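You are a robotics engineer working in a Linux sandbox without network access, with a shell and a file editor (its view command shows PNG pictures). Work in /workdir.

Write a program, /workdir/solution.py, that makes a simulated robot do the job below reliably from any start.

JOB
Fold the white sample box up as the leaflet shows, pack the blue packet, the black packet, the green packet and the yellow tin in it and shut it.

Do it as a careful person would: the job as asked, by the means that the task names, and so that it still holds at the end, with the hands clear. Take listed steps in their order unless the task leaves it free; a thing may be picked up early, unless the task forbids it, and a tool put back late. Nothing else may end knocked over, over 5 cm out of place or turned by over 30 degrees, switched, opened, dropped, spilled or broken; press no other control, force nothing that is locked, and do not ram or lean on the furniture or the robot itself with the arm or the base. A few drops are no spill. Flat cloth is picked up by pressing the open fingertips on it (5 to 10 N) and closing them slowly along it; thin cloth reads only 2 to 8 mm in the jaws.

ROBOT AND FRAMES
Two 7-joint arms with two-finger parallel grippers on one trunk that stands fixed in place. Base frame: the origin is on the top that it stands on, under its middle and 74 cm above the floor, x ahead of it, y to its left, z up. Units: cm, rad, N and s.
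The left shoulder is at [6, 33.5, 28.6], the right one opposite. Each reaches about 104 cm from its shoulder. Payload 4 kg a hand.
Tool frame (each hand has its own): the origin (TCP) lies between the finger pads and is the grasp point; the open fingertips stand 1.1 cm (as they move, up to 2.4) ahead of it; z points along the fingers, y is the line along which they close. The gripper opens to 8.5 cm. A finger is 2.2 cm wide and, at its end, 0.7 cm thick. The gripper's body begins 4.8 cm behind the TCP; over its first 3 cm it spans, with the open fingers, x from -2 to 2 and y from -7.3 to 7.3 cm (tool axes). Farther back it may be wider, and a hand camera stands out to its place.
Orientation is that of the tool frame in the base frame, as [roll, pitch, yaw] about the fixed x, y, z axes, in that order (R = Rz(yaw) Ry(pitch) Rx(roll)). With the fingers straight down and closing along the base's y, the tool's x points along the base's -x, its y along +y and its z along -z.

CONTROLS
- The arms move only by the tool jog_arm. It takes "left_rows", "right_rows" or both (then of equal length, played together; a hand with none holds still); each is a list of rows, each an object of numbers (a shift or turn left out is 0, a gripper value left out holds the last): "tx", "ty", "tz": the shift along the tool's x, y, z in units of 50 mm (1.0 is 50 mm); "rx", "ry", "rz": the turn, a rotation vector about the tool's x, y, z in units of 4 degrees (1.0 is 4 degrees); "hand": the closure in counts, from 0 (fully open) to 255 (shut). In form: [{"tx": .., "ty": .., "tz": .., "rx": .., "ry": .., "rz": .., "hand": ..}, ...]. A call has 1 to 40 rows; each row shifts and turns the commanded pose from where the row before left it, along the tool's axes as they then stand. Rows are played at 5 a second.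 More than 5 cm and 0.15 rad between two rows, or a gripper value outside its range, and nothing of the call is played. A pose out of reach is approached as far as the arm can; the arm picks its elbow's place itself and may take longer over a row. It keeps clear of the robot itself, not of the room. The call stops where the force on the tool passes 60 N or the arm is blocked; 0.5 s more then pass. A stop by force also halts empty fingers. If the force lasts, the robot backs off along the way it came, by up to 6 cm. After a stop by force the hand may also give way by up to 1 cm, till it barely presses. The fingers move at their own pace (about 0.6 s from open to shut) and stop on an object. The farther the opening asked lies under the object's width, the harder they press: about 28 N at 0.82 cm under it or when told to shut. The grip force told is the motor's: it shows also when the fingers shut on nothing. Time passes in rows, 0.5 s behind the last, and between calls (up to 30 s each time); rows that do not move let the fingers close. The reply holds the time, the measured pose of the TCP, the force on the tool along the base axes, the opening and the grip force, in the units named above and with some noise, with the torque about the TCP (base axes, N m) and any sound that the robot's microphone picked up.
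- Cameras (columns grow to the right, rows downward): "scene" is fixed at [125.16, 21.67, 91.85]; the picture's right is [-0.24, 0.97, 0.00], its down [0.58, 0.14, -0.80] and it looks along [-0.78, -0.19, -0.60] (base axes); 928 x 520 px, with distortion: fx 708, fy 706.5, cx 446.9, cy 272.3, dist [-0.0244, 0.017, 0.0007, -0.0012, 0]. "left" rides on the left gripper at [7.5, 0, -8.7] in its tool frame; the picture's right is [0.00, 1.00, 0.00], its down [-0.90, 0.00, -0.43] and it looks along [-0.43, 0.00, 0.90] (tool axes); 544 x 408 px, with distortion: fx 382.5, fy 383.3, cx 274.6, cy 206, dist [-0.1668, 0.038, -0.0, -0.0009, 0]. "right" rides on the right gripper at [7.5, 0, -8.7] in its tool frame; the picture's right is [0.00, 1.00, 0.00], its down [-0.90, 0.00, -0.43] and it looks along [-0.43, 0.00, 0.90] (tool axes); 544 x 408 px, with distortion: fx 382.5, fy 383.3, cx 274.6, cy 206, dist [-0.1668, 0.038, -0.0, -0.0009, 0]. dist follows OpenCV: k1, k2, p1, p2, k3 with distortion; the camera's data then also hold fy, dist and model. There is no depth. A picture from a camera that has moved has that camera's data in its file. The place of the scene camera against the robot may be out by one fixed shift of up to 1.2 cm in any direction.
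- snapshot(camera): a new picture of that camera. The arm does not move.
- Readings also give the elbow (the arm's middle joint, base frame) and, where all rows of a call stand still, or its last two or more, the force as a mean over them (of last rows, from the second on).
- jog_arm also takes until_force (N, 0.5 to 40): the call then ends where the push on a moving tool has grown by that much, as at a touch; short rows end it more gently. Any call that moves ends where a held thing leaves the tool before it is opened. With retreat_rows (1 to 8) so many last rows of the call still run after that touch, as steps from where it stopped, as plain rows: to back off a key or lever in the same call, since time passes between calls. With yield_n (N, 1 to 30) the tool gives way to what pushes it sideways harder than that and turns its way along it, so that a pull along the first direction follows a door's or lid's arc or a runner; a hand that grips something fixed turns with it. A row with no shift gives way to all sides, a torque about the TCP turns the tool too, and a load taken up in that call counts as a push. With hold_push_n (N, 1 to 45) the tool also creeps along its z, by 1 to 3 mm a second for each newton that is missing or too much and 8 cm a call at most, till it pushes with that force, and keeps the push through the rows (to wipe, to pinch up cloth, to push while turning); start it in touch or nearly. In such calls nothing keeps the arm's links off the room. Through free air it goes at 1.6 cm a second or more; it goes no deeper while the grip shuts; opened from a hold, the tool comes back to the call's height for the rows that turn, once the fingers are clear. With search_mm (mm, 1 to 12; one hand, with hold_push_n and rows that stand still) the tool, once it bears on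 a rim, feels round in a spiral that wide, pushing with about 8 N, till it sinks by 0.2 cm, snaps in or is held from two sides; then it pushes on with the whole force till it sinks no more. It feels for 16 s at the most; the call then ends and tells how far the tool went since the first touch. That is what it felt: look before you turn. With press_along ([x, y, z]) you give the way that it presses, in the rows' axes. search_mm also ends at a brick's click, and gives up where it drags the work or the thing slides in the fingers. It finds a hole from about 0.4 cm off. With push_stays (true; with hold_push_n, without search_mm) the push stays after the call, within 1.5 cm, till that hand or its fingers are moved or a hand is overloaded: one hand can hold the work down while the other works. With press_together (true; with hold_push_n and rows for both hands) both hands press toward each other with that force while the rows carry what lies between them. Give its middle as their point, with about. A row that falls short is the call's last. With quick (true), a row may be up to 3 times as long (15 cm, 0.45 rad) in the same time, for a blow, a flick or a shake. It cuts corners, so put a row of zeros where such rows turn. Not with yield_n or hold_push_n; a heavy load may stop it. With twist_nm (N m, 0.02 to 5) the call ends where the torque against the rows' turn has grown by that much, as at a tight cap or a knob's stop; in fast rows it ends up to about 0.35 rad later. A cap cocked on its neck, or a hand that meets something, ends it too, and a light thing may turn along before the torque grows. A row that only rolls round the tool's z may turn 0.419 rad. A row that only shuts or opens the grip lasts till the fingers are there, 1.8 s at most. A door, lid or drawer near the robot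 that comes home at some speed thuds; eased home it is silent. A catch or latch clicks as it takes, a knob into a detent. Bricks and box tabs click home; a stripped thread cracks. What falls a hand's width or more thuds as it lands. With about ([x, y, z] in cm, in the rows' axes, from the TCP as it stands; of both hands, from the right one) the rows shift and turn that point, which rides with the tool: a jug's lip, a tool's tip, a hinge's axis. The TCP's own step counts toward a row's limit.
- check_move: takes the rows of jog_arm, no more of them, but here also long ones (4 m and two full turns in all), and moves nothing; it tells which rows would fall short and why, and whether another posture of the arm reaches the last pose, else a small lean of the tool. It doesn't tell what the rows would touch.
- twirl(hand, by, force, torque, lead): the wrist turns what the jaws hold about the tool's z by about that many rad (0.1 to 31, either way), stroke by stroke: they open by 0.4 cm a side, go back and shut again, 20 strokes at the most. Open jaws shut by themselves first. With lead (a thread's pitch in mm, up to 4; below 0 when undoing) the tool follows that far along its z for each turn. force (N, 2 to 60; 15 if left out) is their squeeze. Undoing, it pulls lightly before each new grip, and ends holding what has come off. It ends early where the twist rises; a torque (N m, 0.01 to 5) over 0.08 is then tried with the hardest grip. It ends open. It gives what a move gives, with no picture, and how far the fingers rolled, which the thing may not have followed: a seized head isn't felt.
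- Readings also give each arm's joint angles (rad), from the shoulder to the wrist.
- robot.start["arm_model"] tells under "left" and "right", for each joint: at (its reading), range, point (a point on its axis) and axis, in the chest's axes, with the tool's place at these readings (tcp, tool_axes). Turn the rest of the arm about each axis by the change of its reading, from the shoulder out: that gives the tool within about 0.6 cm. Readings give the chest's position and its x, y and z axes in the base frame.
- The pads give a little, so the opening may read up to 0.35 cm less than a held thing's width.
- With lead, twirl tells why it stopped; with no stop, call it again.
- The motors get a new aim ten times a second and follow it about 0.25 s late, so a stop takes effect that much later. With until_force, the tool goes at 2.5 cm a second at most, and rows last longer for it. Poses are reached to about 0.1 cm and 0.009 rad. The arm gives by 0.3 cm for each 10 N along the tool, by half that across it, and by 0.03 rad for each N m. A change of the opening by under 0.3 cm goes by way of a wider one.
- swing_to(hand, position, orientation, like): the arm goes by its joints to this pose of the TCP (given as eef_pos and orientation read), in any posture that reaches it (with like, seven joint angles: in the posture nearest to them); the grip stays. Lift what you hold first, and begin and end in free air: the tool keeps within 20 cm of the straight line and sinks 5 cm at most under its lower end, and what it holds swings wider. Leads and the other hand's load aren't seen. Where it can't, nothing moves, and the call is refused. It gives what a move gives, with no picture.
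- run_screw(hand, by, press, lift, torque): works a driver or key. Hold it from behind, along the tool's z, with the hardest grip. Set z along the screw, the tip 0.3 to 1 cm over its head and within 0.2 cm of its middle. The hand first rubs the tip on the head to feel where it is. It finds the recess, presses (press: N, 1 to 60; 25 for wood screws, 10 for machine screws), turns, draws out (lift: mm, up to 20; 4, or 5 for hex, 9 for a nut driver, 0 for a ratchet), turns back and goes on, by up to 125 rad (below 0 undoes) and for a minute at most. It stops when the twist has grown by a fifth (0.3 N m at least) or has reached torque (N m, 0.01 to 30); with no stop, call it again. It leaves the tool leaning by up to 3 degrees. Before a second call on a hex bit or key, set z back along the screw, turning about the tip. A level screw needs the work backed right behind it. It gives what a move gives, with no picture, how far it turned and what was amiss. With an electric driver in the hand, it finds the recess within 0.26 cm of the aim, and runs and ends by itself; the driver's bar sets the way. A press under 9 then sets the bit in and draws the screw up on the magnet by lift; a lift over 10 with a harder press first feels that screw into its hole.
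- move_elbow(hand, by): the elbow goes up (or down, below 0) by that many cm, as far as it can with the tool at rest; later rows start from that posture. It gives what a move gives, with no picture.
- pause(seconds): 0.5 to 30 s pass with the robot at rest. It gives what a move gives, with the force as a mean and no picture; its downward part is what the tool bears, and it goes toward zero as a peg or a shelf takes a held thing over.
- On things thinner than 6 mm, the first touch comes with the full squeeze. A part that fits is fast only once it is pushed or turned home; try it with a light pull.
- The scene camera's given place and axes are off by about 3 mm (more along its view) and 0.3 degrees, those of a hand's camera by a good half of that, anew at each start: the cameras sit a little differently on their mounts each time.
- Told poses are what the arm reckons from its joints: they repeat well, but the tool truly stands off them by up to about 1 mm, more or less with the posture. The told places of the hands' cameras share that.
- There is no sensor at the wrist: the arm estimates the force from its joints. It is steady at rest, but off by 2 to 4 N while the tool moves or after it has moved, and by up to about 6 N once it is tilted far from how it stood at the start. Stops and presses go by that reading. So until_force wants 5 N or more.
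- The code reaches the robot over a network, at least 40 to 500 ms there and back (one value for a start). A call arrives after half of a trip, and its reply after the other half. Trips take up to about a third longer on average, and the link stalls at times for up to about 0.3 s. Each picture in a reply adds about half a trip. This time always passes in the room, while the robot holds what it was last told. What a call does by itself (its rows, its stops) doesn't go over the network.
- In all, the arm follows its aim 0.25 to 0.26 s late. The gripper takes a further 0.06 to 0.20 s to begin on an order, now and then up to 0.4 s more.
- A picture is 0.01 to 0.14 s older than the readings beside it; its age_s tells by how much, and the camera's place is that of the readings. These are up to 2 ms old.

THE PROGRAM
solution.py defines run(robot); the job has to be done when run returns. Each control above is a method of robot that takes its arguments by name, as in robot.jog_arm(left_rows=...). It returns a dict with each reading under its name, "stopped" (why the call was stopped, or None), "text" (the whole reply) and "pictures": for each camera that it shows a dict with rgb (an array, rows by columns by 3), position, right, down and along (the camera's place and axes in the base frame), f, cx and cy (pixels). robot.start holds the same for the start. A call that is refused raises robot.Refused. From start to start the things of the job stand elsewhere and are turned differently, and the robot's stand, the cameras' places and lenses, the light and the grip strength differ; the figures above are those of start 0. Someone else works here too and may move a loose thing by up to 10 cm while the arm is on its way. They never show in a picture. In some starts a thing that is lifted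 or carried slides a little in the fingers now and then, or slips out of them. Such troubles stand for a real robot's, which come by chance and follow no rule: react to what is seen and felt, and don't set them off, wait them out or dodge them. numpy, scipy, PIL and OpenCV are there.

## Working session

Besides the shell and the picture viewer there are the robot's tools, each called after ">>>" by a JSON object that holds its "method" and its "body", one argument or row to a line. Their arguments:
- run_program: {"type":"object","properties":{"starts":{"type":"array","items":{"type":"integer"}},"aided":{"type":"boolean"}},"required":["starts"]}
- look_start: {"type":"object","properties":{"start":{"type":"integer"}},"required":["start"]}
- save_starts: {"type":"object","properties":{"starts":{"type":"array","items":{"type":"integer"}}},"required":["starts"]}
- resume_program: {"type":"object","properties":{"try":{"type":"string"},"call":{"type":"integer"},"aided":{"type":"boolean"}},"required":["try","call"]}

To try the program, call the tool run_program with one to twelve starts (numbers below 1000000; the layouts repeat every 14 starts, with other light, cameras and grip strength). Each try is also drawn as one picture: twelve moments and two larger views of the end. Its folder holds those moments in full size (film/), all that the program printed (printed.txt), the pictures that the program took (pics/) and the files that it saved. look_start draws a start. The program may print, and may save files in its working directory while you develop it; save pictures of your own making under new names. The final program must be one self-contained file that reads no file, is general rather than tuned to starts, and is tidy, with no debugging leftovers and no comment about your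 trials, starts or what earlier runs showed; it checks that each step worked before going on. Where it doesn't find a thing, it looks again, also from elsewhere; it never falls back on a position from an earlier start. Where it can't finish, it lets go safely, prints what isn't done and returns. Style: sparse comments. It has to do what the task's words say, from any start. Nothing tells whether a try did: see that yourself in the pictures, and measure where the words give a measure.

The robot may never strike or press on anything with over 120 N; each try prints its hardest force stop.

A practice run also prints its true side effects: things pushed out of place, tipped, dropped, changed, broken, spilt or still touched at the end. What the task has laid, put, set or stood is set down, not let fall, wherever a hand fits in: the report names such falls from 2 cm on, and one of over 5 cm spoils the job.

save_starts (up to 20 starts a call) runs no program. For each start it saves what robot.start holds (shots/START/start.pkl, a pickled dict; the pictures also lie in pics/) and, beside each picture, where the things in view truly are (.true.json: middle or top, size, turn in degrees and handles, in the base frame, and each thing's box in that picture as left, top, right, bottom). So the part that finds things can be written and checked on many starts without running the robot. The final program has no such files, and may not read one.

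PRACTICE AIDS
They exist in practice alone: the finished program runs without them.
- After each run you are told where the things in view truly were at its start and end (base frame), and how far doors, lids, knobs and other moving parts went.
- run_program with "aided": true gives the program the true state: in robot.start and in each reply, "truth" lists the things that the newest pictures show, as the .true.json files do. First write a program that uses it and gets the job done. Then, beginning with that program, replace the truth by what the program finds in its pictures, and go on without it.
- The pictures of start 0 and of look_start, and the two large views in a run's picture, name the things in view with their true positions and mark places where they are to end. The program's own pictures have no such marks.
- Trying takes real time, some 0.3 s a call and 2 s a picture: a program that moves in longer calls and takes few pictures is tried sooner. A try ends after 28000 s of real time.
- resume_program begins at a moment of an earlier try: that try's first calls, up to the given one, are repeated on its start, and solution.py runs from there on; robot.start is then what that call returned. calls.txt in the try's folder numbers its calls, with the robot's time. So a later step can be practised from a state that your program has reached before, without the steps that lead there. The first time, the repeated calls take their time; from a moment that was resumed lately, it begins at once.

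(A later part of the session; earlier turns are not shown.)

```bash
cd /workdir/src; cat e_steps.py
```

```text
# ---------------------------------------------------------------- the folds, in the box's frame

Grasp = namedtuple('Grasp', 'p R width opening drawback')


def tip(point, R, gap=OPEN, edge=0., grip=None, push=(0, 0, 0)):
    """The pose that puts the fingertips' middle, plus edge, at point."""
    return np.asarray(point, float) - edge - R[:, 2] * tip_ahead(gap), R, gap if grip is None else grip, np.array(push)


def nudge(point, toward, lean=0, gap=OPEN, push=(0, 0, 0)):
    """Both fingertips side by side, their leading edge at point, the camera trailing."""
    R = facing(down(toward, lean), -toward)
    return tip(point, R, gap, -1.1 * R[:, 0], push=push)


def raised(pose, by):
    return (pose[0] + by * Z, *pose[1:3])


def centres_of(poses):
    return np.array([p + hand_balls(gap) @ R.T for p, R, gap, *_ in poses])


def key_poses(poses):
    """The first pose and the few others that differ most, in their order."""
    shapes = centres_of(poses)[:, [0, 7, HAND_BALLS - 1]]
    chosen = [0]
    while True:
        away = norm(shapes[:, None] - shapes[chosen]).max(-1).min(-1)
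        if away.max() < 4.5 or len(chosen) == 7:
            return [poses[i] for i in sorted(chosen)]
        chosen.append(away.argmax())


class Way:
    """One hand's part in a step: named stretches of poses, begun from a hover above the first."""

    def __init__(self, drawback=0., hover=7., foot=(0, 0), **stretches):
        self.stretches, self.drawback, self.foot = stretches, drawback, foot
        self.poses = [pose for stretch in stretches.values() for pose in stretch]
        self.hover = raised(self.poses[0], hover)
        self.keys = key_poses([self.hover] + self.poses)
        self.centres = centres_of(self.poses)
        self.helpers = [None]

    def __getitem__(self, name):
        return self.stretches[name]

    def from_points(self, points):
        return (norm(self.centres[:, :, None] - points) - RADII[:HAND_BALLS, None]).min(initial=9)

    def low(self):
        """Points that outline where the hand comes down to the height of the things."""
        radii = np.broadcast_to(RADII[:HAND_BALLS], self.centres.shape[:2])
        low = self.centres[..., 2] - radii < 2.2
        return np.concatenate([self.centres[low] + radii[low][:, None] * d for d in (X, -X, Y, -Y)])


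def holders(work, spots, away, standing, gap=0):
    """Ways for the other hand to press the blank down, clear of the working hand and the standing walls."""
    walls = box_points(standing, 1)
    walls, found = walls[walls[:, 2] > 1], []
    for lean, turn, side in itertools.product((0, 20, 35), (0, 45, -45, 90, -90), (1, -1)):
        back = spin(Z, np.radians(turn)) @ away
        R = facing(down(-back, lean), side * back)
        for rank, spot in enumerate(spots):
            touch = tip((*spot, CARD + 1.1 * sin(lean)), R, gap)
            way = Way(lean / 60 + rank * .2, foot=spot, press=[raised(touch, .8), touch])
            if (way.from_points(walls) > .1 and (lean or side > 0)
                    and apart(work.centres, way.centres[1], HAND, HAND).min() > 2.4):
                found.append(way)
                break
    return sorted(found, key=lambda way: way.drawback)


class Step:
    """goal: the hinge angles that it leaves; least: what its own hinge has to measure then;
    halfway: shapes that a failure may leave; feet: points that need the table under them, and by how much."""
    feet, least, halfway, focus, manner = [], 0, [], (0, 0), {}

    def sweep(self, angles):
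        before = box_points(angles)
        moved = [box_points({**angles, **{k: a * u + angles.get(k, 0) * (1 - u) for k, a in self.goal.items()}})
                 for u in (.5, 1)]
        points = np.concatenate([before] + moved)
        return points[np.unique(np.round(points / 2), axis=0, return_index=True)[1]]


class Crease(Step):
    """Lifts a flat panel by the friction on its edge, gets under it and overbends it, as it springs back."""

    def __init__(self, hinge, point, length, over, dwell, rest, least, spots, standing, gap=OPEN):
        self.name, self.goal, self.least, self.dwell = hinge, {hinge: rest}, least, dwell
        self.out = out = PANELS[hinge][1]
        self.feet, self.focus = [(*point, -.5)], (0, 0 if point[1] < 10 else 17)
        self.radial = radial = lambda a: out * cos(a) + Z * sin(a)
        along = lambda a: Z * cos(a) - out * sin(a)

        def at(u, z, lean=0, push=(0, 0, 0)):
            return nudge((*point, z) + u * out, -out, lean, gap, push)

        def arc(a, r):
            return r * cos(a) + .15 * sin(a), .15 + r * sin(a) - .15 * cos(a)

        self.lifted = 30 if over else 52
        ways = dict(
            catch=[at(length + .9, 1), at(length + .8, 0, 0, -Z), at(length, 0, 0, -Z),
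                   at(length, 0, 0, -12 * out - Z)],
            lift=[at(*arc(a, length), 0, -12 * radial(a) + 2 * along(a)) for a in (0, 4, 15, 30, 42, 52)
                  if a <= self.lifted],
            back=[at(*arc(self.lifted / 2.3, length)), at(length + .7, .9 if over else 1.5)])
        if over:
            ways['under'] = [at(length + .5, 0), at(length, 0, 0, -7 * out)] + [
                at(length * cos(a), length * (sin(a) - sin(8)), 0, -7 * radial(a) + 2 * along(a)) for a in (25, 42)]
            ways['over'] = [at(length * cos(60), .6 * length, 8, -4 * out), at(*arc(90, .7 * length), 12, -5 * out)] + [
                at(*arc(a, .72 * length), np.clip(165 - a, 0, 12), 5.5 * along(a)) for a in np.linspace(105, over, 5)]
            ways['leave'] = [at(*arc(a, .75 * length), 12) for a in (145, 120) if a < over] + [
                at(*arc(90, .8 * length), 12), at(2, .9 * length, 12), at(3, 8, 12)]
        work = Way(**ways)
        work.helpers = holders(work, spots, -out, standing)
        self.works = [work]

    def perform(self, act, way):
        act.hold()
        caught = act.angles.get(self.name, 0) > 9
        for _ in range(0 if caught else 3):
            act.work(way['catch'][1:], .4)
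            act.settle_on(way['catch'][-1], self.out)
            act.work(way['lift'], .35)
            caught = act.bears(way['lift'][-1], -self.radial(self.lifted)) > .4
            act.work(way['back'], .6)
            if caught:
                break
        if 'over' not in way.stretches:
            return need(caught, 'the edge slipped off the fingers')
        act.work(way['under'], .45)
        act.work(way['over'], .6)
        act.rig.wait(self.dwell)
        act.work(way['leave'], 1.2)


class Ear(Step):
    """Turns an ear in with one finger while the other backs the side wall."""
    least = 68

    def __init__(self, s, t):
        self.name = ('ear', s, t)
        self.goal = {self.name: 86}

        def at(a, flip, z=1.3, u=.4, v=-.6):
            ear, inward = t * Y * cos(a) - s * X * sin(a), -t * Y * sin(a) - s * X * cos(a)
            corner = np.array([s * (8.65 + u + 1.1 * cos(a) + .35 * sin(a)), t * (7.33 + v), z])
            return tip(corner + ear * 1.65, facing(-Z, -flip * inward), 2.6)

        self.works = [Way(hover=6, near=[at(0, f, u=3), at(0, f, u=1.5)],
                          turn=[at(a, f) for a in range(0, 91, 15)] + [at(90, f, v=-3.3)],
                          leave=[at(90, f, v=0), at(90, f, v=2.5), at(90, f, 7, v=2.8)]) for f in SIGNS]
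        spots = [(0, -13), (-3 * s, -13)] if t > 0 else [(0, 13), (0, 19)]
        for work in self.works:
            work.helpers = holders(work, spots, -t * Y, WALLS, 6)

    def perform(self, act, way):
        act.hold()
        act.work(way['near'], 2)
        act.work(way['turn'], .6)
        act.rig.wait(1.5)
        act.work(way['leave'], 1.2)


class Front(Step):
    """Pulls the front wall up, rolls the inner wall over the ears and presses its tabs into the floor."""
    name, goal, least, feet = 'front', {'front': 90, 'top': 80, 'inner': 100}, 80, [(0, -7, 1.5)]
    halfway = [{'front': 47, 'top': 7, 'inner': 11}, {'front': 51, 'top': 40, 'inner': 62}]

    def __init__(self):
        self.works = [self.way(flip) for flip in SIGNS]
        for work in self.works:
            work.helpers = holders(work, [(0, 2.5), (0, 4)], Y, WALLS)

    @staticmethod
    def way(flip):
        def at(u, z, lean, gap, finger=0, grip=None):
            R = facing(down(Y, lean), flip * X)
            outward = R[:, 1] * np.sign(-R[1, 1])
            return tip((0, -7.66 - u, z), R, gap, finger * outward * gap / 2, grip)

        def pinch(a, lean, grip=0):
            return at(5.12 * cos(a) + .25 + 2.45 * sin(lean), .15 + 5.12 * sin(a) + 2.45 * cos(lean), lean, 0, 0, grip)

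        def bear(lean, z, grip, y=0, push=0):
            R = facing(down(flip * X, lean), flip * X)
            return np.array([0, -7.16 + y, z]), R, grip, -push * Z

        return Way(
            hover=5,
            scoop=[at(11.8, 4, 25, 4.5, 1), at(11.6, .45, 25, 4.5, 1), at(10.3, .5, 25, 4.5, 1), at(8.6, 1.7, 25, 4.5, 1)]
            + [pinch(0, 25)] * 4,
            pull=[pinch(a, 25 - a / 3) for a in (15, 30, 45, 60, 75, 92)],
            free=[pinch(75, 10), pinch(55, 25)] + [pinch(55, 25, 4.3)] * 3 + [at(9, 13, 22, 4.3), at(10.5, 12, 22, 4.3, -1)],
            roll=[at(u, z, 22, 4.3, -1) for u, z in ((8.5, 7.3), (5, 8), (2.5, 8.7), (0, 8.8), (-2, 8.1), (-3.2, 6.7))],
            tuck=[at(.35, z, lean, 3.9, 1) for z, lean in ((4.3, 22), (3, 12), (2.4, 0))],
            close=[at(.35, 2.4, 0, gap, 1) for gap in (3.1, 2.3, 1.5)],
            lean=[bear(0, 4.7, 1.5), bear(45, 4, 1.5), bear(45, 3.5, 1.5)],
            press=[bear(45, 3.5, .5)] * 3 + [bear(45, 2.9, .5, y, 32) for y in (0, -.4, .4, 0)],
            harder=[bear(45, 2.9, 0, 0, 32)] * 2 + [bear(45, 2.9, 0, y, 44) for y in (0, -.5, .5, 0)],
            ease=[bear(45, 2.9, 1.5, 0, 12)] * 2 + [bear(45, 3.5, 1.5)],
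            leave=[bear(45, 3.5, 3)] * 2 + [bear(45, 5, 3.5), bear(45, 9, 3.5), bear(45, 11, 3.5, -3)])

    def perform(self, act, way):
        act.hold()
        if act.angles.get('front', 0) < 25:
            act.work(way['scoop'][1:2], 1.5)
            act.work(way['scoop'][2:], .5)
            need(act.rig.gap(act.worker) > .12, 'the inner wall is not between the fingers')
            act.work(way['pull'], .6)
            act.rig.wait(2)
            act.work(way['free'], 1.2)
        stands = act.angles.get('front', 0) > self.least  # it does so only on its tabs
        if not stands:
            act.rig.heard = ''
        act.hold()
        act.work(way['roll'][:1], 2)
        act.work(way['roll'][1:], .6)
        act.work(way['tuck'], .4)
        act.work(way['close'], .2)
        act.work(way['lean'], .6)
        for _ in range(3):
            act.work(way['press'], .25)
            act.work(way['harder'], .25)
            act.work(way['ease'], .4)
            if act.rig.heard.count('click') >= 2:
                break
        act.work(way['leave'], 1)
        need(stands or act.rig.heard.count('click') >= 2, 'the tabs did not click home')


def rear(y, z, push=(0, 0, 0)):
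    return nudge((0, y, z), -Y, 30, push=push)


def fore(y, z, lean=0, push=(0, 0, 0)):
    return nudge((0, y, z), Y, lean, push=push)


def front_pinches():
    return [[pinch] + [(*pinch[:2], .45)] * 3
            for pinch in (tip((0, -7.33, 2.6), facing(-Z, flip * X), 1, grip=3.5) for flip in SIGNS)]


class Back(Step):
    """Swings the lid up by its flap, pulled taut, so that it comes to rest high enough to get under it."""
    name, goal, least, feet, focus = 'back', {'back': 22, 'flap': 58}, 10, [(0, -7.6, 1.5), (0, 7.6, 1.5)], (0, 14)

    def __init__(self):
        def swing(a, flip, grip=0, pull=3, depth=1.4):
            flap = np.r_[0, polar(72 + .53 * a)]
            root = np.r_[0, [7.66, .15] + 19.38 * polar(a)]
            return tip(root + depth * flap, facing(-flap, flip * X), 0, grip=grip, push=np.r_[0, pull * polar(a)])

        self.works = [Way(
            hover=4,
            near=[swing(0, f, 4, 0, 5.5), swing(0, f, 4, 0)],
            pinch=[swing(0, f, gap, 0) for gap in (2, 0, 0, 0)],
            swing=[swing(a, f) for a in (0, 10, 20, 30, 40, 50, 60, 68)],
            leave=[swing(a, f, pull=1) for a in (55, 42, 30)] + [swing(30, f, 4, 0)] * 3 + [swing(30, f, 4, 0, 6)])
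            for f in SIGNS]
        for work in self.works:
            work.helpers = [Way(pinch=pinch, leave=pinch[:1] * 3) for pinch in front_pinches()]

    def sweep(self, angles):
        return np.concatenate([box_points({**angles, 'back': a}) for a in (0, 34, 68)])

    def perform(self, act, way):
        act.help(act.other['pinch'])
        act.work(way['near'], .7)
        act.work(way['pinch'])
        need(act.rig.gap(act.worker) > .12, 'the flap is not between the fingers')
        act.work(way['swing'], 1)
        act.rig.wait(2)
        act.work(way['leave'], 1.2)
        act.help(act.other['leave'])


class Lid(Step):
    """Raises the back wall, tips the lid over its hinge, tucks the flap in and presses the lid level."""
    name, goal, least = 'lid', {'back': 90, 'lid': 90, 'flap': 90}, 84
    feet, manner = [(0, -7.6, 1.5), (0, 7.6, 1.5), (0, 0, 6.5)], {'tilts': (-20, -8), 'height': 26, 'count': 2}
    halfway = [{'back': 52, 'lid': 15}, {'back': 52, 'lid': 52}, {'back': 85, 'lid': 60}]

    def __init__(self):
        def on_lid(a, s):
            return [7.66, 5.26] + s * polar(90 + a) + .15 * polar(a)

        def on_flap(short, a):
            return [7.66, 5.26] + 14.27 * polar(180 - short) + 2.2 * polar(180 - short + a) + .15 * polar(90 - short + a)

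        work = Way(
            up=[rear(*p) for p in ((29, 4), (24.8, 4), (23.5, 6), (20.5, 10.3), (16, 14), (12.8, 14.3), (10, 11.5),
                                   (7.9, 8.6))],
            wait=[rear(9.5, 8.4)],
            start=[rear(*on_lid(a, 3.5), -3 * Y) for a in (5, 20)],
            tip=[rear(*on_lid(a, 3.5), -3 * Y) for a in (35, 45)] + [rear(*on_lid(60, 3.2), -3 * Y - 2 * Z)],
            pin=[rear(*on_lid(60, 1), -3 * Y - f * Z) for f in (6, 13)],
            leave=[rear(*on_lid(60, 1)), rear(9, 9)])
        work.helpers = [Way(
            pinch=pinch,
            let_go=pinch[:1] * 3 + [raised(pinch[0], 5), (pinch[0][0] + 5 * Z - 6 * Y, *pinch[0][1:3]), fore(-13, 7)],
            stop=[fore(-12, 2), fore(-7.85, 2)],
            duck=[fore(-7.85, 2.5, 30)],
            reach=[fore(-12, 4, 30), fore(-12, 14, 15), fore(*on_flap(30, 59) + [-.7, 1.3], 15)],
            tuck=[fore(*on_flap(*pair), 15) for pair in ((30, 59), (26, 80), (22, 100), (17, 105), (12, 102))],
            over=[fore(-8, 7, 15), fore(-8, 11, 10), fore(-3, 11, 5)],
            press=[fore(-3, 7), fore(-3, 5.35)],
            leave=[fore(-3, 6.2), fore(-3, 10)]) for pinch in front_pinches()]
        self.works = [work]

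    def sweep(self, angles):
        return np.concatenate([box_points({**angles, 'back': a, 'lid': b}) for a, b in ((25, 0), (55, 10), (90, 0))])

    def perform(self, act, way):
        other = act.other
        act.help(other['pinch'])
        act.work(way['up'], 1.2)
        act.rig.wait(2)
        act.work(way['wait'])
        act.help(other['let_go'], 3)
        act.help(other['stop'], 1.2)
        act.work(way['start'], .6)
        act.help(other['duck'], .6)
        act.work(way['tip'], .6)
        act.work(way['pin'], .4)
        act.help(other['reach'], 2)
        act.help(other['tuck'], .4)
        act.help(other['over'], 1.2)
        act.help(other['press'], .5)
        act.rig.wait(3)
        act.work(way['leave'], .5)
        act.help(other['leave'][:1], .3)
        act.help(other['leave'][1:], 2)


def grasps(name):
    """Ways to hold a thing, in its own frame."""
    found = []
    rolls = range(0, 360, 45 if 'tin' in name else 90)
    for cant, lean, roll, spare in itertools.product((0, 14, -14), (0, 15, -15, 30, -30), rolls, (2.5, 1.2)):
        width = THINGS[name][roll % 180 == 0]
        R = spin(Z, np.radians(roll)) @ spin(X, np.radians(cant)) @ spin(Y, np.radians(lean)) @ facing(-Z, X)
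        pose = tip((0, 0, .5 + .9 * abs(sin(lean)) + (width / 2 + .4) * abs(sin(cant))), R, width)
        drawback = abs(lean) / 30 + abs(cant) / 4 + 2 * (width > THINGS[name][1]) + 1.5 * (spare < 2)
        found.append(Grasp(pose[0], R, width, min(width + spare, OPEN), drawback))
    return sorted(found, key=lambda grasp: grasp.drawback)


class Pack(Step):
    """Only tells the planner that a hand has to reach a thing's slot."""
    goal, feet = {}, [(0, 0, 4)]

    def __init__(self, name):
        self.name = name
        self.works = [Way(g.drawback, put=placed((*SLOTS[name], 90), [(g.p, g.R, g.width + .8)]))
                      for g in grasps(name) if g.drawback < .6 and abs(g.R[1, 1]) > .9]


WALLS = {**{('side', s): 88 for s in SIGNS}, **{('ear', s, t): 86 for s in SIGNS for t in SIGNS}}


def all_steps():
    """Groups in their order; within a group any order will do."""
    tray = {**WALLS, **Front.goal}
    wings = {('wing', s): 92 for s in SIGNS}
    return [
        [Crease(('side', s), (8.65 * s, 0), 5.1, 153, 5, 88, 80, [(-3 * s, 0), (-5 * s, 0)], {('side', -s): 88})
         for s in SIGNS],
        [Ear(s, t) for s in SIGNS for t in SIGNS],
        [Crease('inner', (0, -13.1), 5.53, 0, 0, 18, 0, [(0, -1), (0, 2.5)], WALLS)],
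        [Front()],
        [Crease(('wing', s), (8.19 * s, 21.3), 4.22, 166, 2, 92, 84, [(-3 * s, 20), (-4.8 * s, 20)],
                {**tray, ('wing', -s): 92}, 4.5) for s in SIGNS]
        + [Crease('flap', (0, 27.04), 4.2, 112, 2, 63, 45, [(0, 18), (0, 16)], {**tray, **wings})],
        *([Pack(name)] for name in THINGS),
        [Back()],
        [Lid()]]
```

```bash
cd /workdir/src; cat f_plan.py dbg.py
```

```text
# ---------------------------------------------------------------- choosing hands and places

ENOUGH, AMPLE = .7, 2.5
FIRM_REACH = 82  # farther out, an arm gives too much to hold the box
Choice = namedtuple('Choice', 'step work hand helper')


def spread(points, places):
    c, s = cos(places[:, 2:]), sin(places[:, 2:])
    x, y, z = np.asarray(points, float).T
    return np.stack([places[:, :1] + c * x - s * y, places[:, 1:2] + s * x + c * y, z + 0 * c], -1)


def touching(things, points, places):
    """Per place of the box, which of the things lie at these points."""
    world = spread(points[points[:, 2] < 2.5], places)
    return np.array([from_thing(name, at, world).min(1, initial=9) < 1.2 for name, at in things.items()],
                    bool).reshape(len(things), len(places)).T


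def is_flat(angles):
    return max(angles.get(('side', s), 0) for s in SIGNS) <= 60


def grips(angles):
    """Ways to take hold of the box: by a standing wall or, while it is flat, by pressing on it."""
    found = []
    walls = [(name, s) for name, s in itertools.product([('side', -1), ('side', 1), 'front'], SIGNS)
             if angles.get(name, 0) > 60]
    for name, flip in walls:
        _, out, distance, _ = PANELS[name]
        along, lean = np.cross(out, Z), 90 - min(angles[name], 90)
        thick, inset = (1, .33) if name == 'front' else (CARD, 0)
        for slant in (0, 25, -25):
            R = spin(out * cos(lean) - Z * sin(lean), np.radians(slant)) @ facing(down(-out, lean), flip * along)
            pose = tip(out * (distance - inset + 2.6 * sin(lean)) + 2.7 * Z, R, thick, grip=3.5)
            found.append(Way(abs(slant) / 50, take=[pose], hold=[(*pose[:2], thick - .8)]))
    if is_flat(angles):
        for spot, lean, turn in itertools.product(((0, 3), (0, -5), (0, 11)), (0, 20), range(0, 360, 90)):
            back = np.r_[polar(turn), 0]
            touch = tip((*spot, CARD + 1.1 * sin(lean)), facing(down(-back, lean), back), 6)
            found.append(Way(lean / 40 + abs(spot[1] - 3) / 16, take=[raised(touch, .8)], hold=[(*touch[:3], -14 * Z)]))
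    return found


class Planner:
    def __init__(self, room):
        self.room, self.doubts = room, Counter()

    def reach(self, hand, poses, places, roll_limit=3.3):
        """An arm's leeway in poses that are given in a frame at each of the places, and its balls."""
        centres, q = (np.stack(part, 1) for part in zip(*(balls(hand, *to_base(places, *pose[:2]), pose[2])
                                                          for pose in poses)))
        roll = abs(np.unwrap(q[..., 6], axis=1))
        return np.minimum.reduce([joint_margin(q), self.room.clearance(centres), (roll_limit - roll) * 6]).min(1), centres

    def footing(self, feet, places):
        feet = np.array(feet, float)
        return (from_grid(self.room.inland, spread(feet, places)) - feet[:, 2]).min(1) + ENOUGH

    def box_leeway(self, points, places):
        parts = (spread(points, some) for some in np.array_split(places, len(places) // 2000 + 1))
        return np.concatenate([np.minimum(self.room.free(world).min(1), from_columns(world[:, points[:, 2] > 1]).min(1, initial=9))
                               for world in parts])

    def rate(self, step, places, angles):
        """A mark for the best way to do a step at each place (below 0: none), and that way."""
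        marks, choices = np.full(len(places), -9.), [None] * len(places)
        limit = np.minimum(self.footing([*step.feet, (*box_middle(angles)[:2], 3)], places), AMPLE)
        for work, hand in itertools.product(step.works, HANDS):
            live = np.flatnonzero((limit >= ENOUGH) & (marks < limit - .2))
            margin, centres = self.reach(hand, work.keys, places[live])
            margin = np.minimum(margin, limit[live])
            for helper in work.helpers:
                choice = Choice(step, work, hand, helper)
                drawback = .3 * (work.drawback + (helper.drawback if helper else 0)) + .4 * self.doubts[choice]
                some = np.flatnonzero((margin >= ENOUGH) & (margin - drawback > marks[live] + .1))
                both = self.with_helper(choice, places[live[some]], centres[some], margin[some]) if helper else margin[some]
                mark = np.where(both >= ENOUGH, np.maximum(both - drawback, 0), -9)
                for i, value in zip(live[some], mark):
                    if value > marks[i]:
                        marks[i], choices[i] = value, choice
        live = np.flatnonzero(marks >= 0)
        free = self.box_leeway(step.sweep(angles), places[live])
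        marks[live] = np.where(free >= ENOUGH, np.minimum(marks[live], free), -9)
        return marks, choices

    def with_helper(self, choice, places, worker, margin):
        own, helper = self.reach(OTHER[choice.hand], choice.helper.keys, places)
        stretch = norm(to_base(places, (*choice.helper.foot, 0))[:, :2] - SHOULDER[OTHER[choice.hand]][:2])
        margin = np.minimum.reduce([margin, own, self.footing([(*choice.helper.foot, 2)], places),
                                    (FIRM_REACH - stretch) / 3])
        for some in np.array_split(np.flatnonzero(margin >= ENOUGH), len(margin) // 500 + 1):
            a, b = worker[some, :, None], helper[some, None]
            between = np.minimum(apart(a, b, ARM), apart(a, b, HAND, ARM)).min((1, 2))
            margin[some] = np.minimum(margin[some], between - 1)
        return margin

    def choose(self, steps, place, angles):
        rated = [self.rate(step, place[None], angles) for step in steps]
        marks, choices = max(rated, key=lambda r: r[0][0])
        return choices[0] if marks[0] >= 0 else None

    def ways_about(self, place, angles, things):
        """The places that the box can be slid to, each with its cost, its forerunner and the grips that reach it."""
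        ways = grips(angles)
        turns = 1 if is_flat(angles) else 36
        axes = [np.arange(low + (at - low) % 2, high, 2) for at, low, high in zip(place, (-10, -70), (80, 70))]
        cells = np.stack(np.meshgrid(*axes, place[2] + 10 * np.arange(turns), indexing='ij'), -1)
        places, here = cells.reshape(-1, 3), norm(cells - place).argmin()
        footing = self.footing([(*box_middle(angles)[:2], 4), (0, 0, 3)], places)
        keep = np.flatnonzero(footing >= min(footing[here], ENOUGH))
        points = box_points(angles, 3.5)
        free = self.box_leeway(points, places[keep])
        passable = free >= min(free[keep == here][0] - .05, 1.2)
        keep, free = keep[passable], free[passable]
        options = list(itertools.product(ways, HANDS))
        held = np.array([self.reach(hand, way['take'], places[keep], 3)[0] >= ENOUGH for way, hand in options]).T
        usable = held.any(1) | (keep == here)
        keep, free, held = keep[usable], free[usable], held[usable]
        toll = (1 + 3 * ramp(free, 3, .5) + .5 * touching(things, points, places[keep]).sum(1)
                + ramp(from_columns(spread(points, places[keep])).min(1), 0, -2))
        number = np.full(len(places), -1)
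        number[keep] = np.arange(len(keep))
        number = np.pad(number.reshape(cells.shape[:3]), ((1, 1), (1, 1), (0, 0)), constant_values=-1)
        edges = []
        for move in itertools.product((-1, 0, 1), (-1, 0, 1), (0, 1) if turns > 1 else (0,)):
            other = np.roll(number, move, (0, 1, 2))
            a, b = number[(number >= 0) & (other >= 0)], other[(number >= 0) & (other >= 0)]
            shared = (held[a] & held[b]).any(1)
            edges.append(np.c_[a, b, norm(np.multiply(move, (1, 1, 1.3))) * (toll[a] + toll[b])][shared])
        a, b, length = np.concatenate(edges).T
        graph = sparse.csr_matrix((length, (a.astype(int), b.astype(int))), (len(keep),) * 2)
        cost, before = dijkstra(graph, False, np.flatnonzero(keep == here)[0], True)
        return places[keep], cost, before, held, options

    def worth(self, groups, places, angles, things, floor):
        """How much of the remaining work can be done at each place."""
        value, live = np.zeros(len(places)), np.arange(len(places))
        for rank, group in enumerate(groups):
            marks = np.array([self.rate(step, places[live], angles)[0] for step in group])
            for step, good in zip(group, marks >= floor):
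                zone = np.r_[step.works[0].low()[::3], box_points(angles, 3.5)]
                value[live[good]] -= touching(things, zone, places[live[good]]).sum(1) * 5 / len(group)
            value[live] += np.where(marks >= floor, 10 + 6 * marks, 0).sum(0)
            if rank == 0:
                value[(marks < floor).all(0)] = -np.inf
            live = live[(marks >= floor).all(0)]
            angles = {**angles, **{k: a for step in group for k, a in step.goal.items()}}
        return value

    def relocation(self, groups, place, angles, things):
        """The first slide toward a place where the work can go on: hand, grip and the places on the way."""
        places, cost, before, held, options = self.ways_about(place, angles, things)
        near = np.argsort(cost)[1:np.isfinite(cost).sum()]
        for floor in (1.2, 0):
            value = (self.worth(groups, places[near], angles, things, floor) - cost[near] / 2
                     - np.maximum(22 - places[near, 0], 0))
            if np.isfinite(value).any():
                break
        need(np.isfinite(value).any(), 'there is no place where the arms can do the next fold')
        path = [near[value.argmax()]]
        while before[path[0]] >= 0:
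            path.insert(0, before[path[0]])
        turns = np.unwrap(places[path, 2], period=360)
        return np.c_[places[path, :2], turns], held[path], options

    def viewpoint(self, focus, height, tilts, liking):
        """A hand and a pose for a picture of a point; liking(hand, pose) decides among those within reach."""
        options = []
        for hand, azimuth, (rank, tilt) in itertools.product(HANDS, range(0, 360, 20), enumerate(tilts)):
            out = np.r_[polar(azimuth), 0]
            R = facing(down(out, tilt), out)
            pose = focus + height * (Z + out * np.tan(np.radians(21 - tilt))) - R @ (7.5, 0, -8.7), R, OPEN
            margin = self.reach(hand, [pose], np.zeros((1, 3)), 2.9)[0][0]
            sight = np.linspace(focus + 3 * Z, pose[0], 12)
            if margin > 1.5:
                clear = min(from_columns(sight).min(), self.room.free(sight).min(), 8)
                options.append((liking(hand, pose) - rank + clear / 2 + min(margin, 5) / 3, hand, pose))
        need(options, 'no hand can get a look')
        return max(options, key=lambda option: option[0])[1:]

    def can_hold(self, hand, grasp, gap, places, obstacles):
        pose = grasp.p, grasp.R, gap
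        margin, centres = self.reach(hand, [raised(pose, 7), pose], places, 3.1)
        near = (obstacles.query(centres[:, 1, HAND])[0] - RADII[HAND]).min(1)
        margin = np.minimum(np.minimum(margin, near + 1), AMPLE)
        between = obstacles.query(np.linspace(centres[:, 1, 0], centres[:, 1, 1], 9)[1:-1], distance_upper_bound=1)[0]
        return np.where((margin >= ENOUGH) & (between.min(0) > .9), margin, -np.inf)

    def transfer(self, name, source, targets, merits, obstacles, worst):
        """The best hand, grasp and target for moving a thing, or None."""
        best, found = -np.inf, None
        for grasp, hand in itertools.product(grasps(name), HANDS):
            drawback = grasp.drawback + self.doubts[name, hand, grasp.R.tobytes()]
            if grasp.drawback > worst or AMPLE + merits.max(initial=-np.inf) - drawback <= best:
                continue
            take = self.can_hold(hand, grasp, grasp.opening, source[None], obstacles)[0]
            live = np.flatnonzero(take + merits - drawback > best)
            if len(live):
                put = self.can_hold(hand, grasp, grasp.width + .8, targets[live], obstacles)
                value = np.minimum(take, put) + merits[live] - drawback
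                if value.max() > best:
                    best, found = value.max(), (hand, grasp, targets[live[value.argmax()]])
        return found


# ======== development only
import pickle, time, os, traceback, builtins
np.set_printoptions(precision=2, suppress=True, linewidth=170)
TRUTH, NCALL, JOB, T0 = {}, [0], [None], time.time()
def log(*a):
    with open('log.txt', 'a') as f: builtins.print(*a, file=f)
def print(*a): log('##', ' '.join(map(str, a))[:110])
SHORT = {('side',-1):'left side',('side',1):'right side','front':'front wall','top':'wall top','inner':'inner wall','back':'back wall','lid':'lid','flap':'flap'}
def nm(k): return k if isinstance(k, str) else k[0][0] + ''.join('-+'[x > 0] for x in k[1:])
_call = Rig.call
def call(self, control, **kw):
    NCALL[0] += 1
    if control == 'swing_to': log('     swing', NCALL[0], kw['hand'], self.joints(kw['hand']))
    r = _call(self, control, **kw)
    if r.get('truth') and r.get('pictures'):
        self.fresh = {t['name'].replace('white sample box ', ''): t for t in r['truth']}; TRUTH.update(self.fresh)
    extra = [l for l in r['text'].split('\n') if l and not l.startswith(('left_', 'right_', 'clock', 'chest', 'left joints allow', 'right joints allow', 'taken', 'stops so far'))]
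    if extra and control != 'move_elbow' and 'left the tool' not in extra[0]: log('     >>', NCALL[0], control, ' | '.join(extra).split('; the commanded')[0][:150])
    return r
Rig.call = call
def true_place():
    t = TRUTH.get('inside')
    if t: return np.r_[(np.array(t['top']) - to_base((0, 0, t['yaw']), (0, .17, 0)))[:2], t['yaw']]
def state(job):
    s = 'at %s' % np.round(np.r_[job.place[:2], wrap(job.place[2])], 1); tp = true_place()
    if tp is not None: s += ' err %s %.1f' % (to_local(tp, job.place * [1, 1, 0])[:2], wrap(job.place[2] - tp[2]))
    return s
def true_angles(skip=()):
    return ' '.join('%s=%.0f' % (''.join(w[0] for w in k.split()) + ('ng' if 'wing' in k else ''), v['now']) for k, v in sorted(TRUTH.items()) if 'now' in v and abs(v['now']) > 1 and not any(w in k for w in skip))
def wrapm(cls, name, before=None, after=None):
    f = getattr(cls, name)
    def g(self, *a, **k):
        if before: before(self, *a, **k)
        r = f(self, *a, **k)
        if after: after(self, r, *a, **k)
        return r
    setattr(cls, name, g)
def stamp(j): return '[%d %.0fs %.0fr]' % (NCALL[0], j.rig.reading['clock'], time.time() - T0)
KEEP = []
_init = View.__init__
def vinit(self, camera, picture, bodies, room=None):
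    self.raw = (camera, picture, bodies); _init(self, camera, picture, bodies, room)
View.__init__ = vinit
def looked(j, r, focus=None, loose=(), *a, **k):
    if loose or box_match(j.views, *j.box)[0] < .9: log('   look', state(j), 'm%.2f' % box_match(j.views, *j.box)[0], 'n%d' % len(j.views), *['%s=%d' % (nm(n), j.angles.get(n, 0)) for n in loose], '|', true_angles(('ear', 'side') if 'front' in j.angles or 'inner' in j.angles else ()) if loose else '')
    pickle.dump(([v.raw for v in j.views], j.place, j.angles, loose, dict(TRUTH), j.whites), open('look%03d.pkl' % NCALL[0], 'wb'))
def save(j):
    pickle.dump(dict(room=j.rig.room.__dict__, place=j.place, angles=j.angles, things=j.things, packed=j.packed, whites=j.whites, views=[v.raw for v in j.views], todo=[s.name for g in j.groups for s in g]), open('state%03d.pkl' % NCALL[0], 'wb'))
def therr(j, n): return '' if n not in TRUTH or n not in j.things else 'err %s' % (j.things[n][:2] - TRUTH[n]['centre'][:2])
wrapm(Job, 'look_at_box', None, looked)
wrapm(Job, 'advance', save)
wrapm(Job, 'map_room', None, lambda j, r, vs: pickle.dump(([v.raw for v in vs], j.place, j.things, j.whites), open('survey.pkl', 'wb')))
wrapm(Job, 'survey', None, lambda j, r: log(stamp(j), 'survey', state(j), *['%s %s' % (n[:3], np.round(p).astype(int)) for n, p in j.things.items()]))
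wrapm(Job, 'fold', lambda j, c: log(stamp(j), 'FOLD', nm(c.step.name), c.hand, c.step.works.index(c.work), c.work.helpers.index(c.helper)))
wrapm(Job, 'slide', lambda j, h, w, p: log(stamp(j), 'SLIDE', h, np.round(w.poses[0][0]), w.drawback, 'to', np.round(np.r_[p[-1][:2], wrap(p[-1][2])], 1), len(p)))
wrapm(Job, 'carry', lambda j, n, h, g, t, l=0: log(stamp(j), 'PACK' if l else 'PARK', n, h, 'db%.1f' % g.drawback, np.round(j.things[n]), '->', np.round(t), therr(j, n)))
wrapm(Job, 'find', None, lambda j, r, n: log('   found', n, np.round(j.things[n]), therr(j, n)))
wrapm(Job, 'box_stayed', None, lambda j, r, h: log('   hover', r, state(j)) if not r else None)
wrapm(Act, 'bears', None, lambda a, r, p, d: log('   settle %.2f bears %.2f' % (displaced(a.held_at, a.place), r)))
wrapm(Rig, 'press', None, lambda g, r, h, t, f: log('   press', h, 'F', np.round(g.reading[h + '_force']), 'miss', g.pose(h)[0] - t[0]) if abs(g.reading[h + '_force'][2] - f) > 6 else 0)
SHOTS = []
def wound(g, r, h):
    d = g.joints(h) - posture(h, *g.pose(h))
    if abs(d[0]) > 1.3: log('     wound', NCALL[0], h, g.joints(h), g.pose(h)[0])
wrapm(Rig, 'straighten', None, wound)
def verbose(act, hand):
    if not VERBOSE or JOB[0].last.name not in VERBOSE[0]: return
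    g = act.rig; p = to_local(act.place, g.pose(hand)[0]); B = spin(Z, np.radians(act.place[2]))
    s = '%s p %s lag %s F %s gap %.2f' % (hand[0], p, g.lag(hand) @ B, np.round(g.reading[hand + '_force'] @ B), g.gap(hand))
    line = [f.line for f in traceback.extract_stack() if f.name == 'perform'][-1]
    pic = g.picture('scene'); v = View('scene', pic, {}); u = v.project(to_base(act.place, (0, -8 if JOB[0].last.name == 'front' else 16 if JOB[0].last.name == 'back' else 3, 8))).astype(int)
    im = cv2.getRectSubPix(np.asarray(pic['rgb']), (300, 225), (float(u[0]), float(u[1])))
    tag = line[line.find('['):].replace("'", '').split(',')[0] if '[' in line else line[4:14]
    SHOTS.append(cv2.putText(im.copy(), tag, (3, 14), 0, .5, (255, 0, 0), 1))
    cv2.imwrite('shots%d.png' % ((len(SHOTS) - 1) // 16), np.vstack([np.hstack((SHOTS[(len(SHOTS) - 1) // 16 * 16:] + [0 * im] * 16)[i:i + 4]) for i in range(0, 16, 4)])[..., ::-1])
    tp = true_place()
    log('     ', NCALL[0], tag, s, '|', true_angles(VERBOSE[1]), '|', to_local(act.place, tp * [1, 1, 0])[:2], '%.0f' % wrap(tp[2] - act.place[2]))
wrapm(Act, 'work', None, lambda a, r, *k: verbose(a, a.worker))
wrapm(Act, 'help', None, lambda a, r, *k: verbose(a, OTHER[a.worker]))
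_survey = Job.survey
def survey(self):
    JOB[0] = self
    global RESUME
    if isinstance(RESUME, list):
        def when(r): return float(open('/workdir/runs/%s/calls.txt' % r[0]).read().split('\n')[r[1] - 1].split()[1])
        RESUME = '/workdir/runs/%s/state%03d.pkl' % min(RESUME, key=lambda r: abs(when(r) - self.rig.reading['clock']))
        log(RESUME)
    if RESUME:
        d = pickle.load(open(RESUME, 'rb')); room = Room.__new__(Room); room.__dict__.update(d['room'])
        self.rig.room, self.planner = room, Planner(room)
        self.place, self.angles, self.things, self.packed, self.whites = (d[k] for k in ('place', 'angles', 'things', 'packed', 'whites'))
        self.views = [View(*raw, room) for raw in d['views']]
        for v in self.views: v.balance(*self.whites[v.camera])
        self.groups = [g for g in ([s for s in g if s.name in d['todo'] + ['back'] * ('back' not in self.angles)] for g in self.groups) if g]
        NCALL[0] = int(RESUME[-7:-4]); self.surveyed = True
        if VERBOSE and len(VERBOSE) > 3: stay = Job.box_stayed; Job.box_stayed = lambda j, h: (stay(j, h), setattr(j, 'place', j.place + to_base((0, 0, j.place[2]), VERBOSE[3])))[0]
    else: _survey(self)
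Job.survey = survey
_adv = Job.advance
def adv(self):
    if STOP and STOP not in [s.name for g in self.groups for s in g] or VERBOSE and self.planner.doubts.total() >= VERBOSE[2]: save(self); self.groups = []; return True
    return _adv(self)
Job.advance = adv
_rinit = Rig.__init__
def rinit(self, robot):
    if 'left_eef_pos' not in robot.start: robot.start.update(robot.pause(seconds=.5)); NCALL[0] += 1
    _rinit(self, robot)
Rig.__init__ = rinit
_run = run
def run(robot):
    try: _run(robot)
    except Exception: log(traceback.format_exc()); raise
    log('END', '%.0fr' % (time.time() - T0), true_angles())
```

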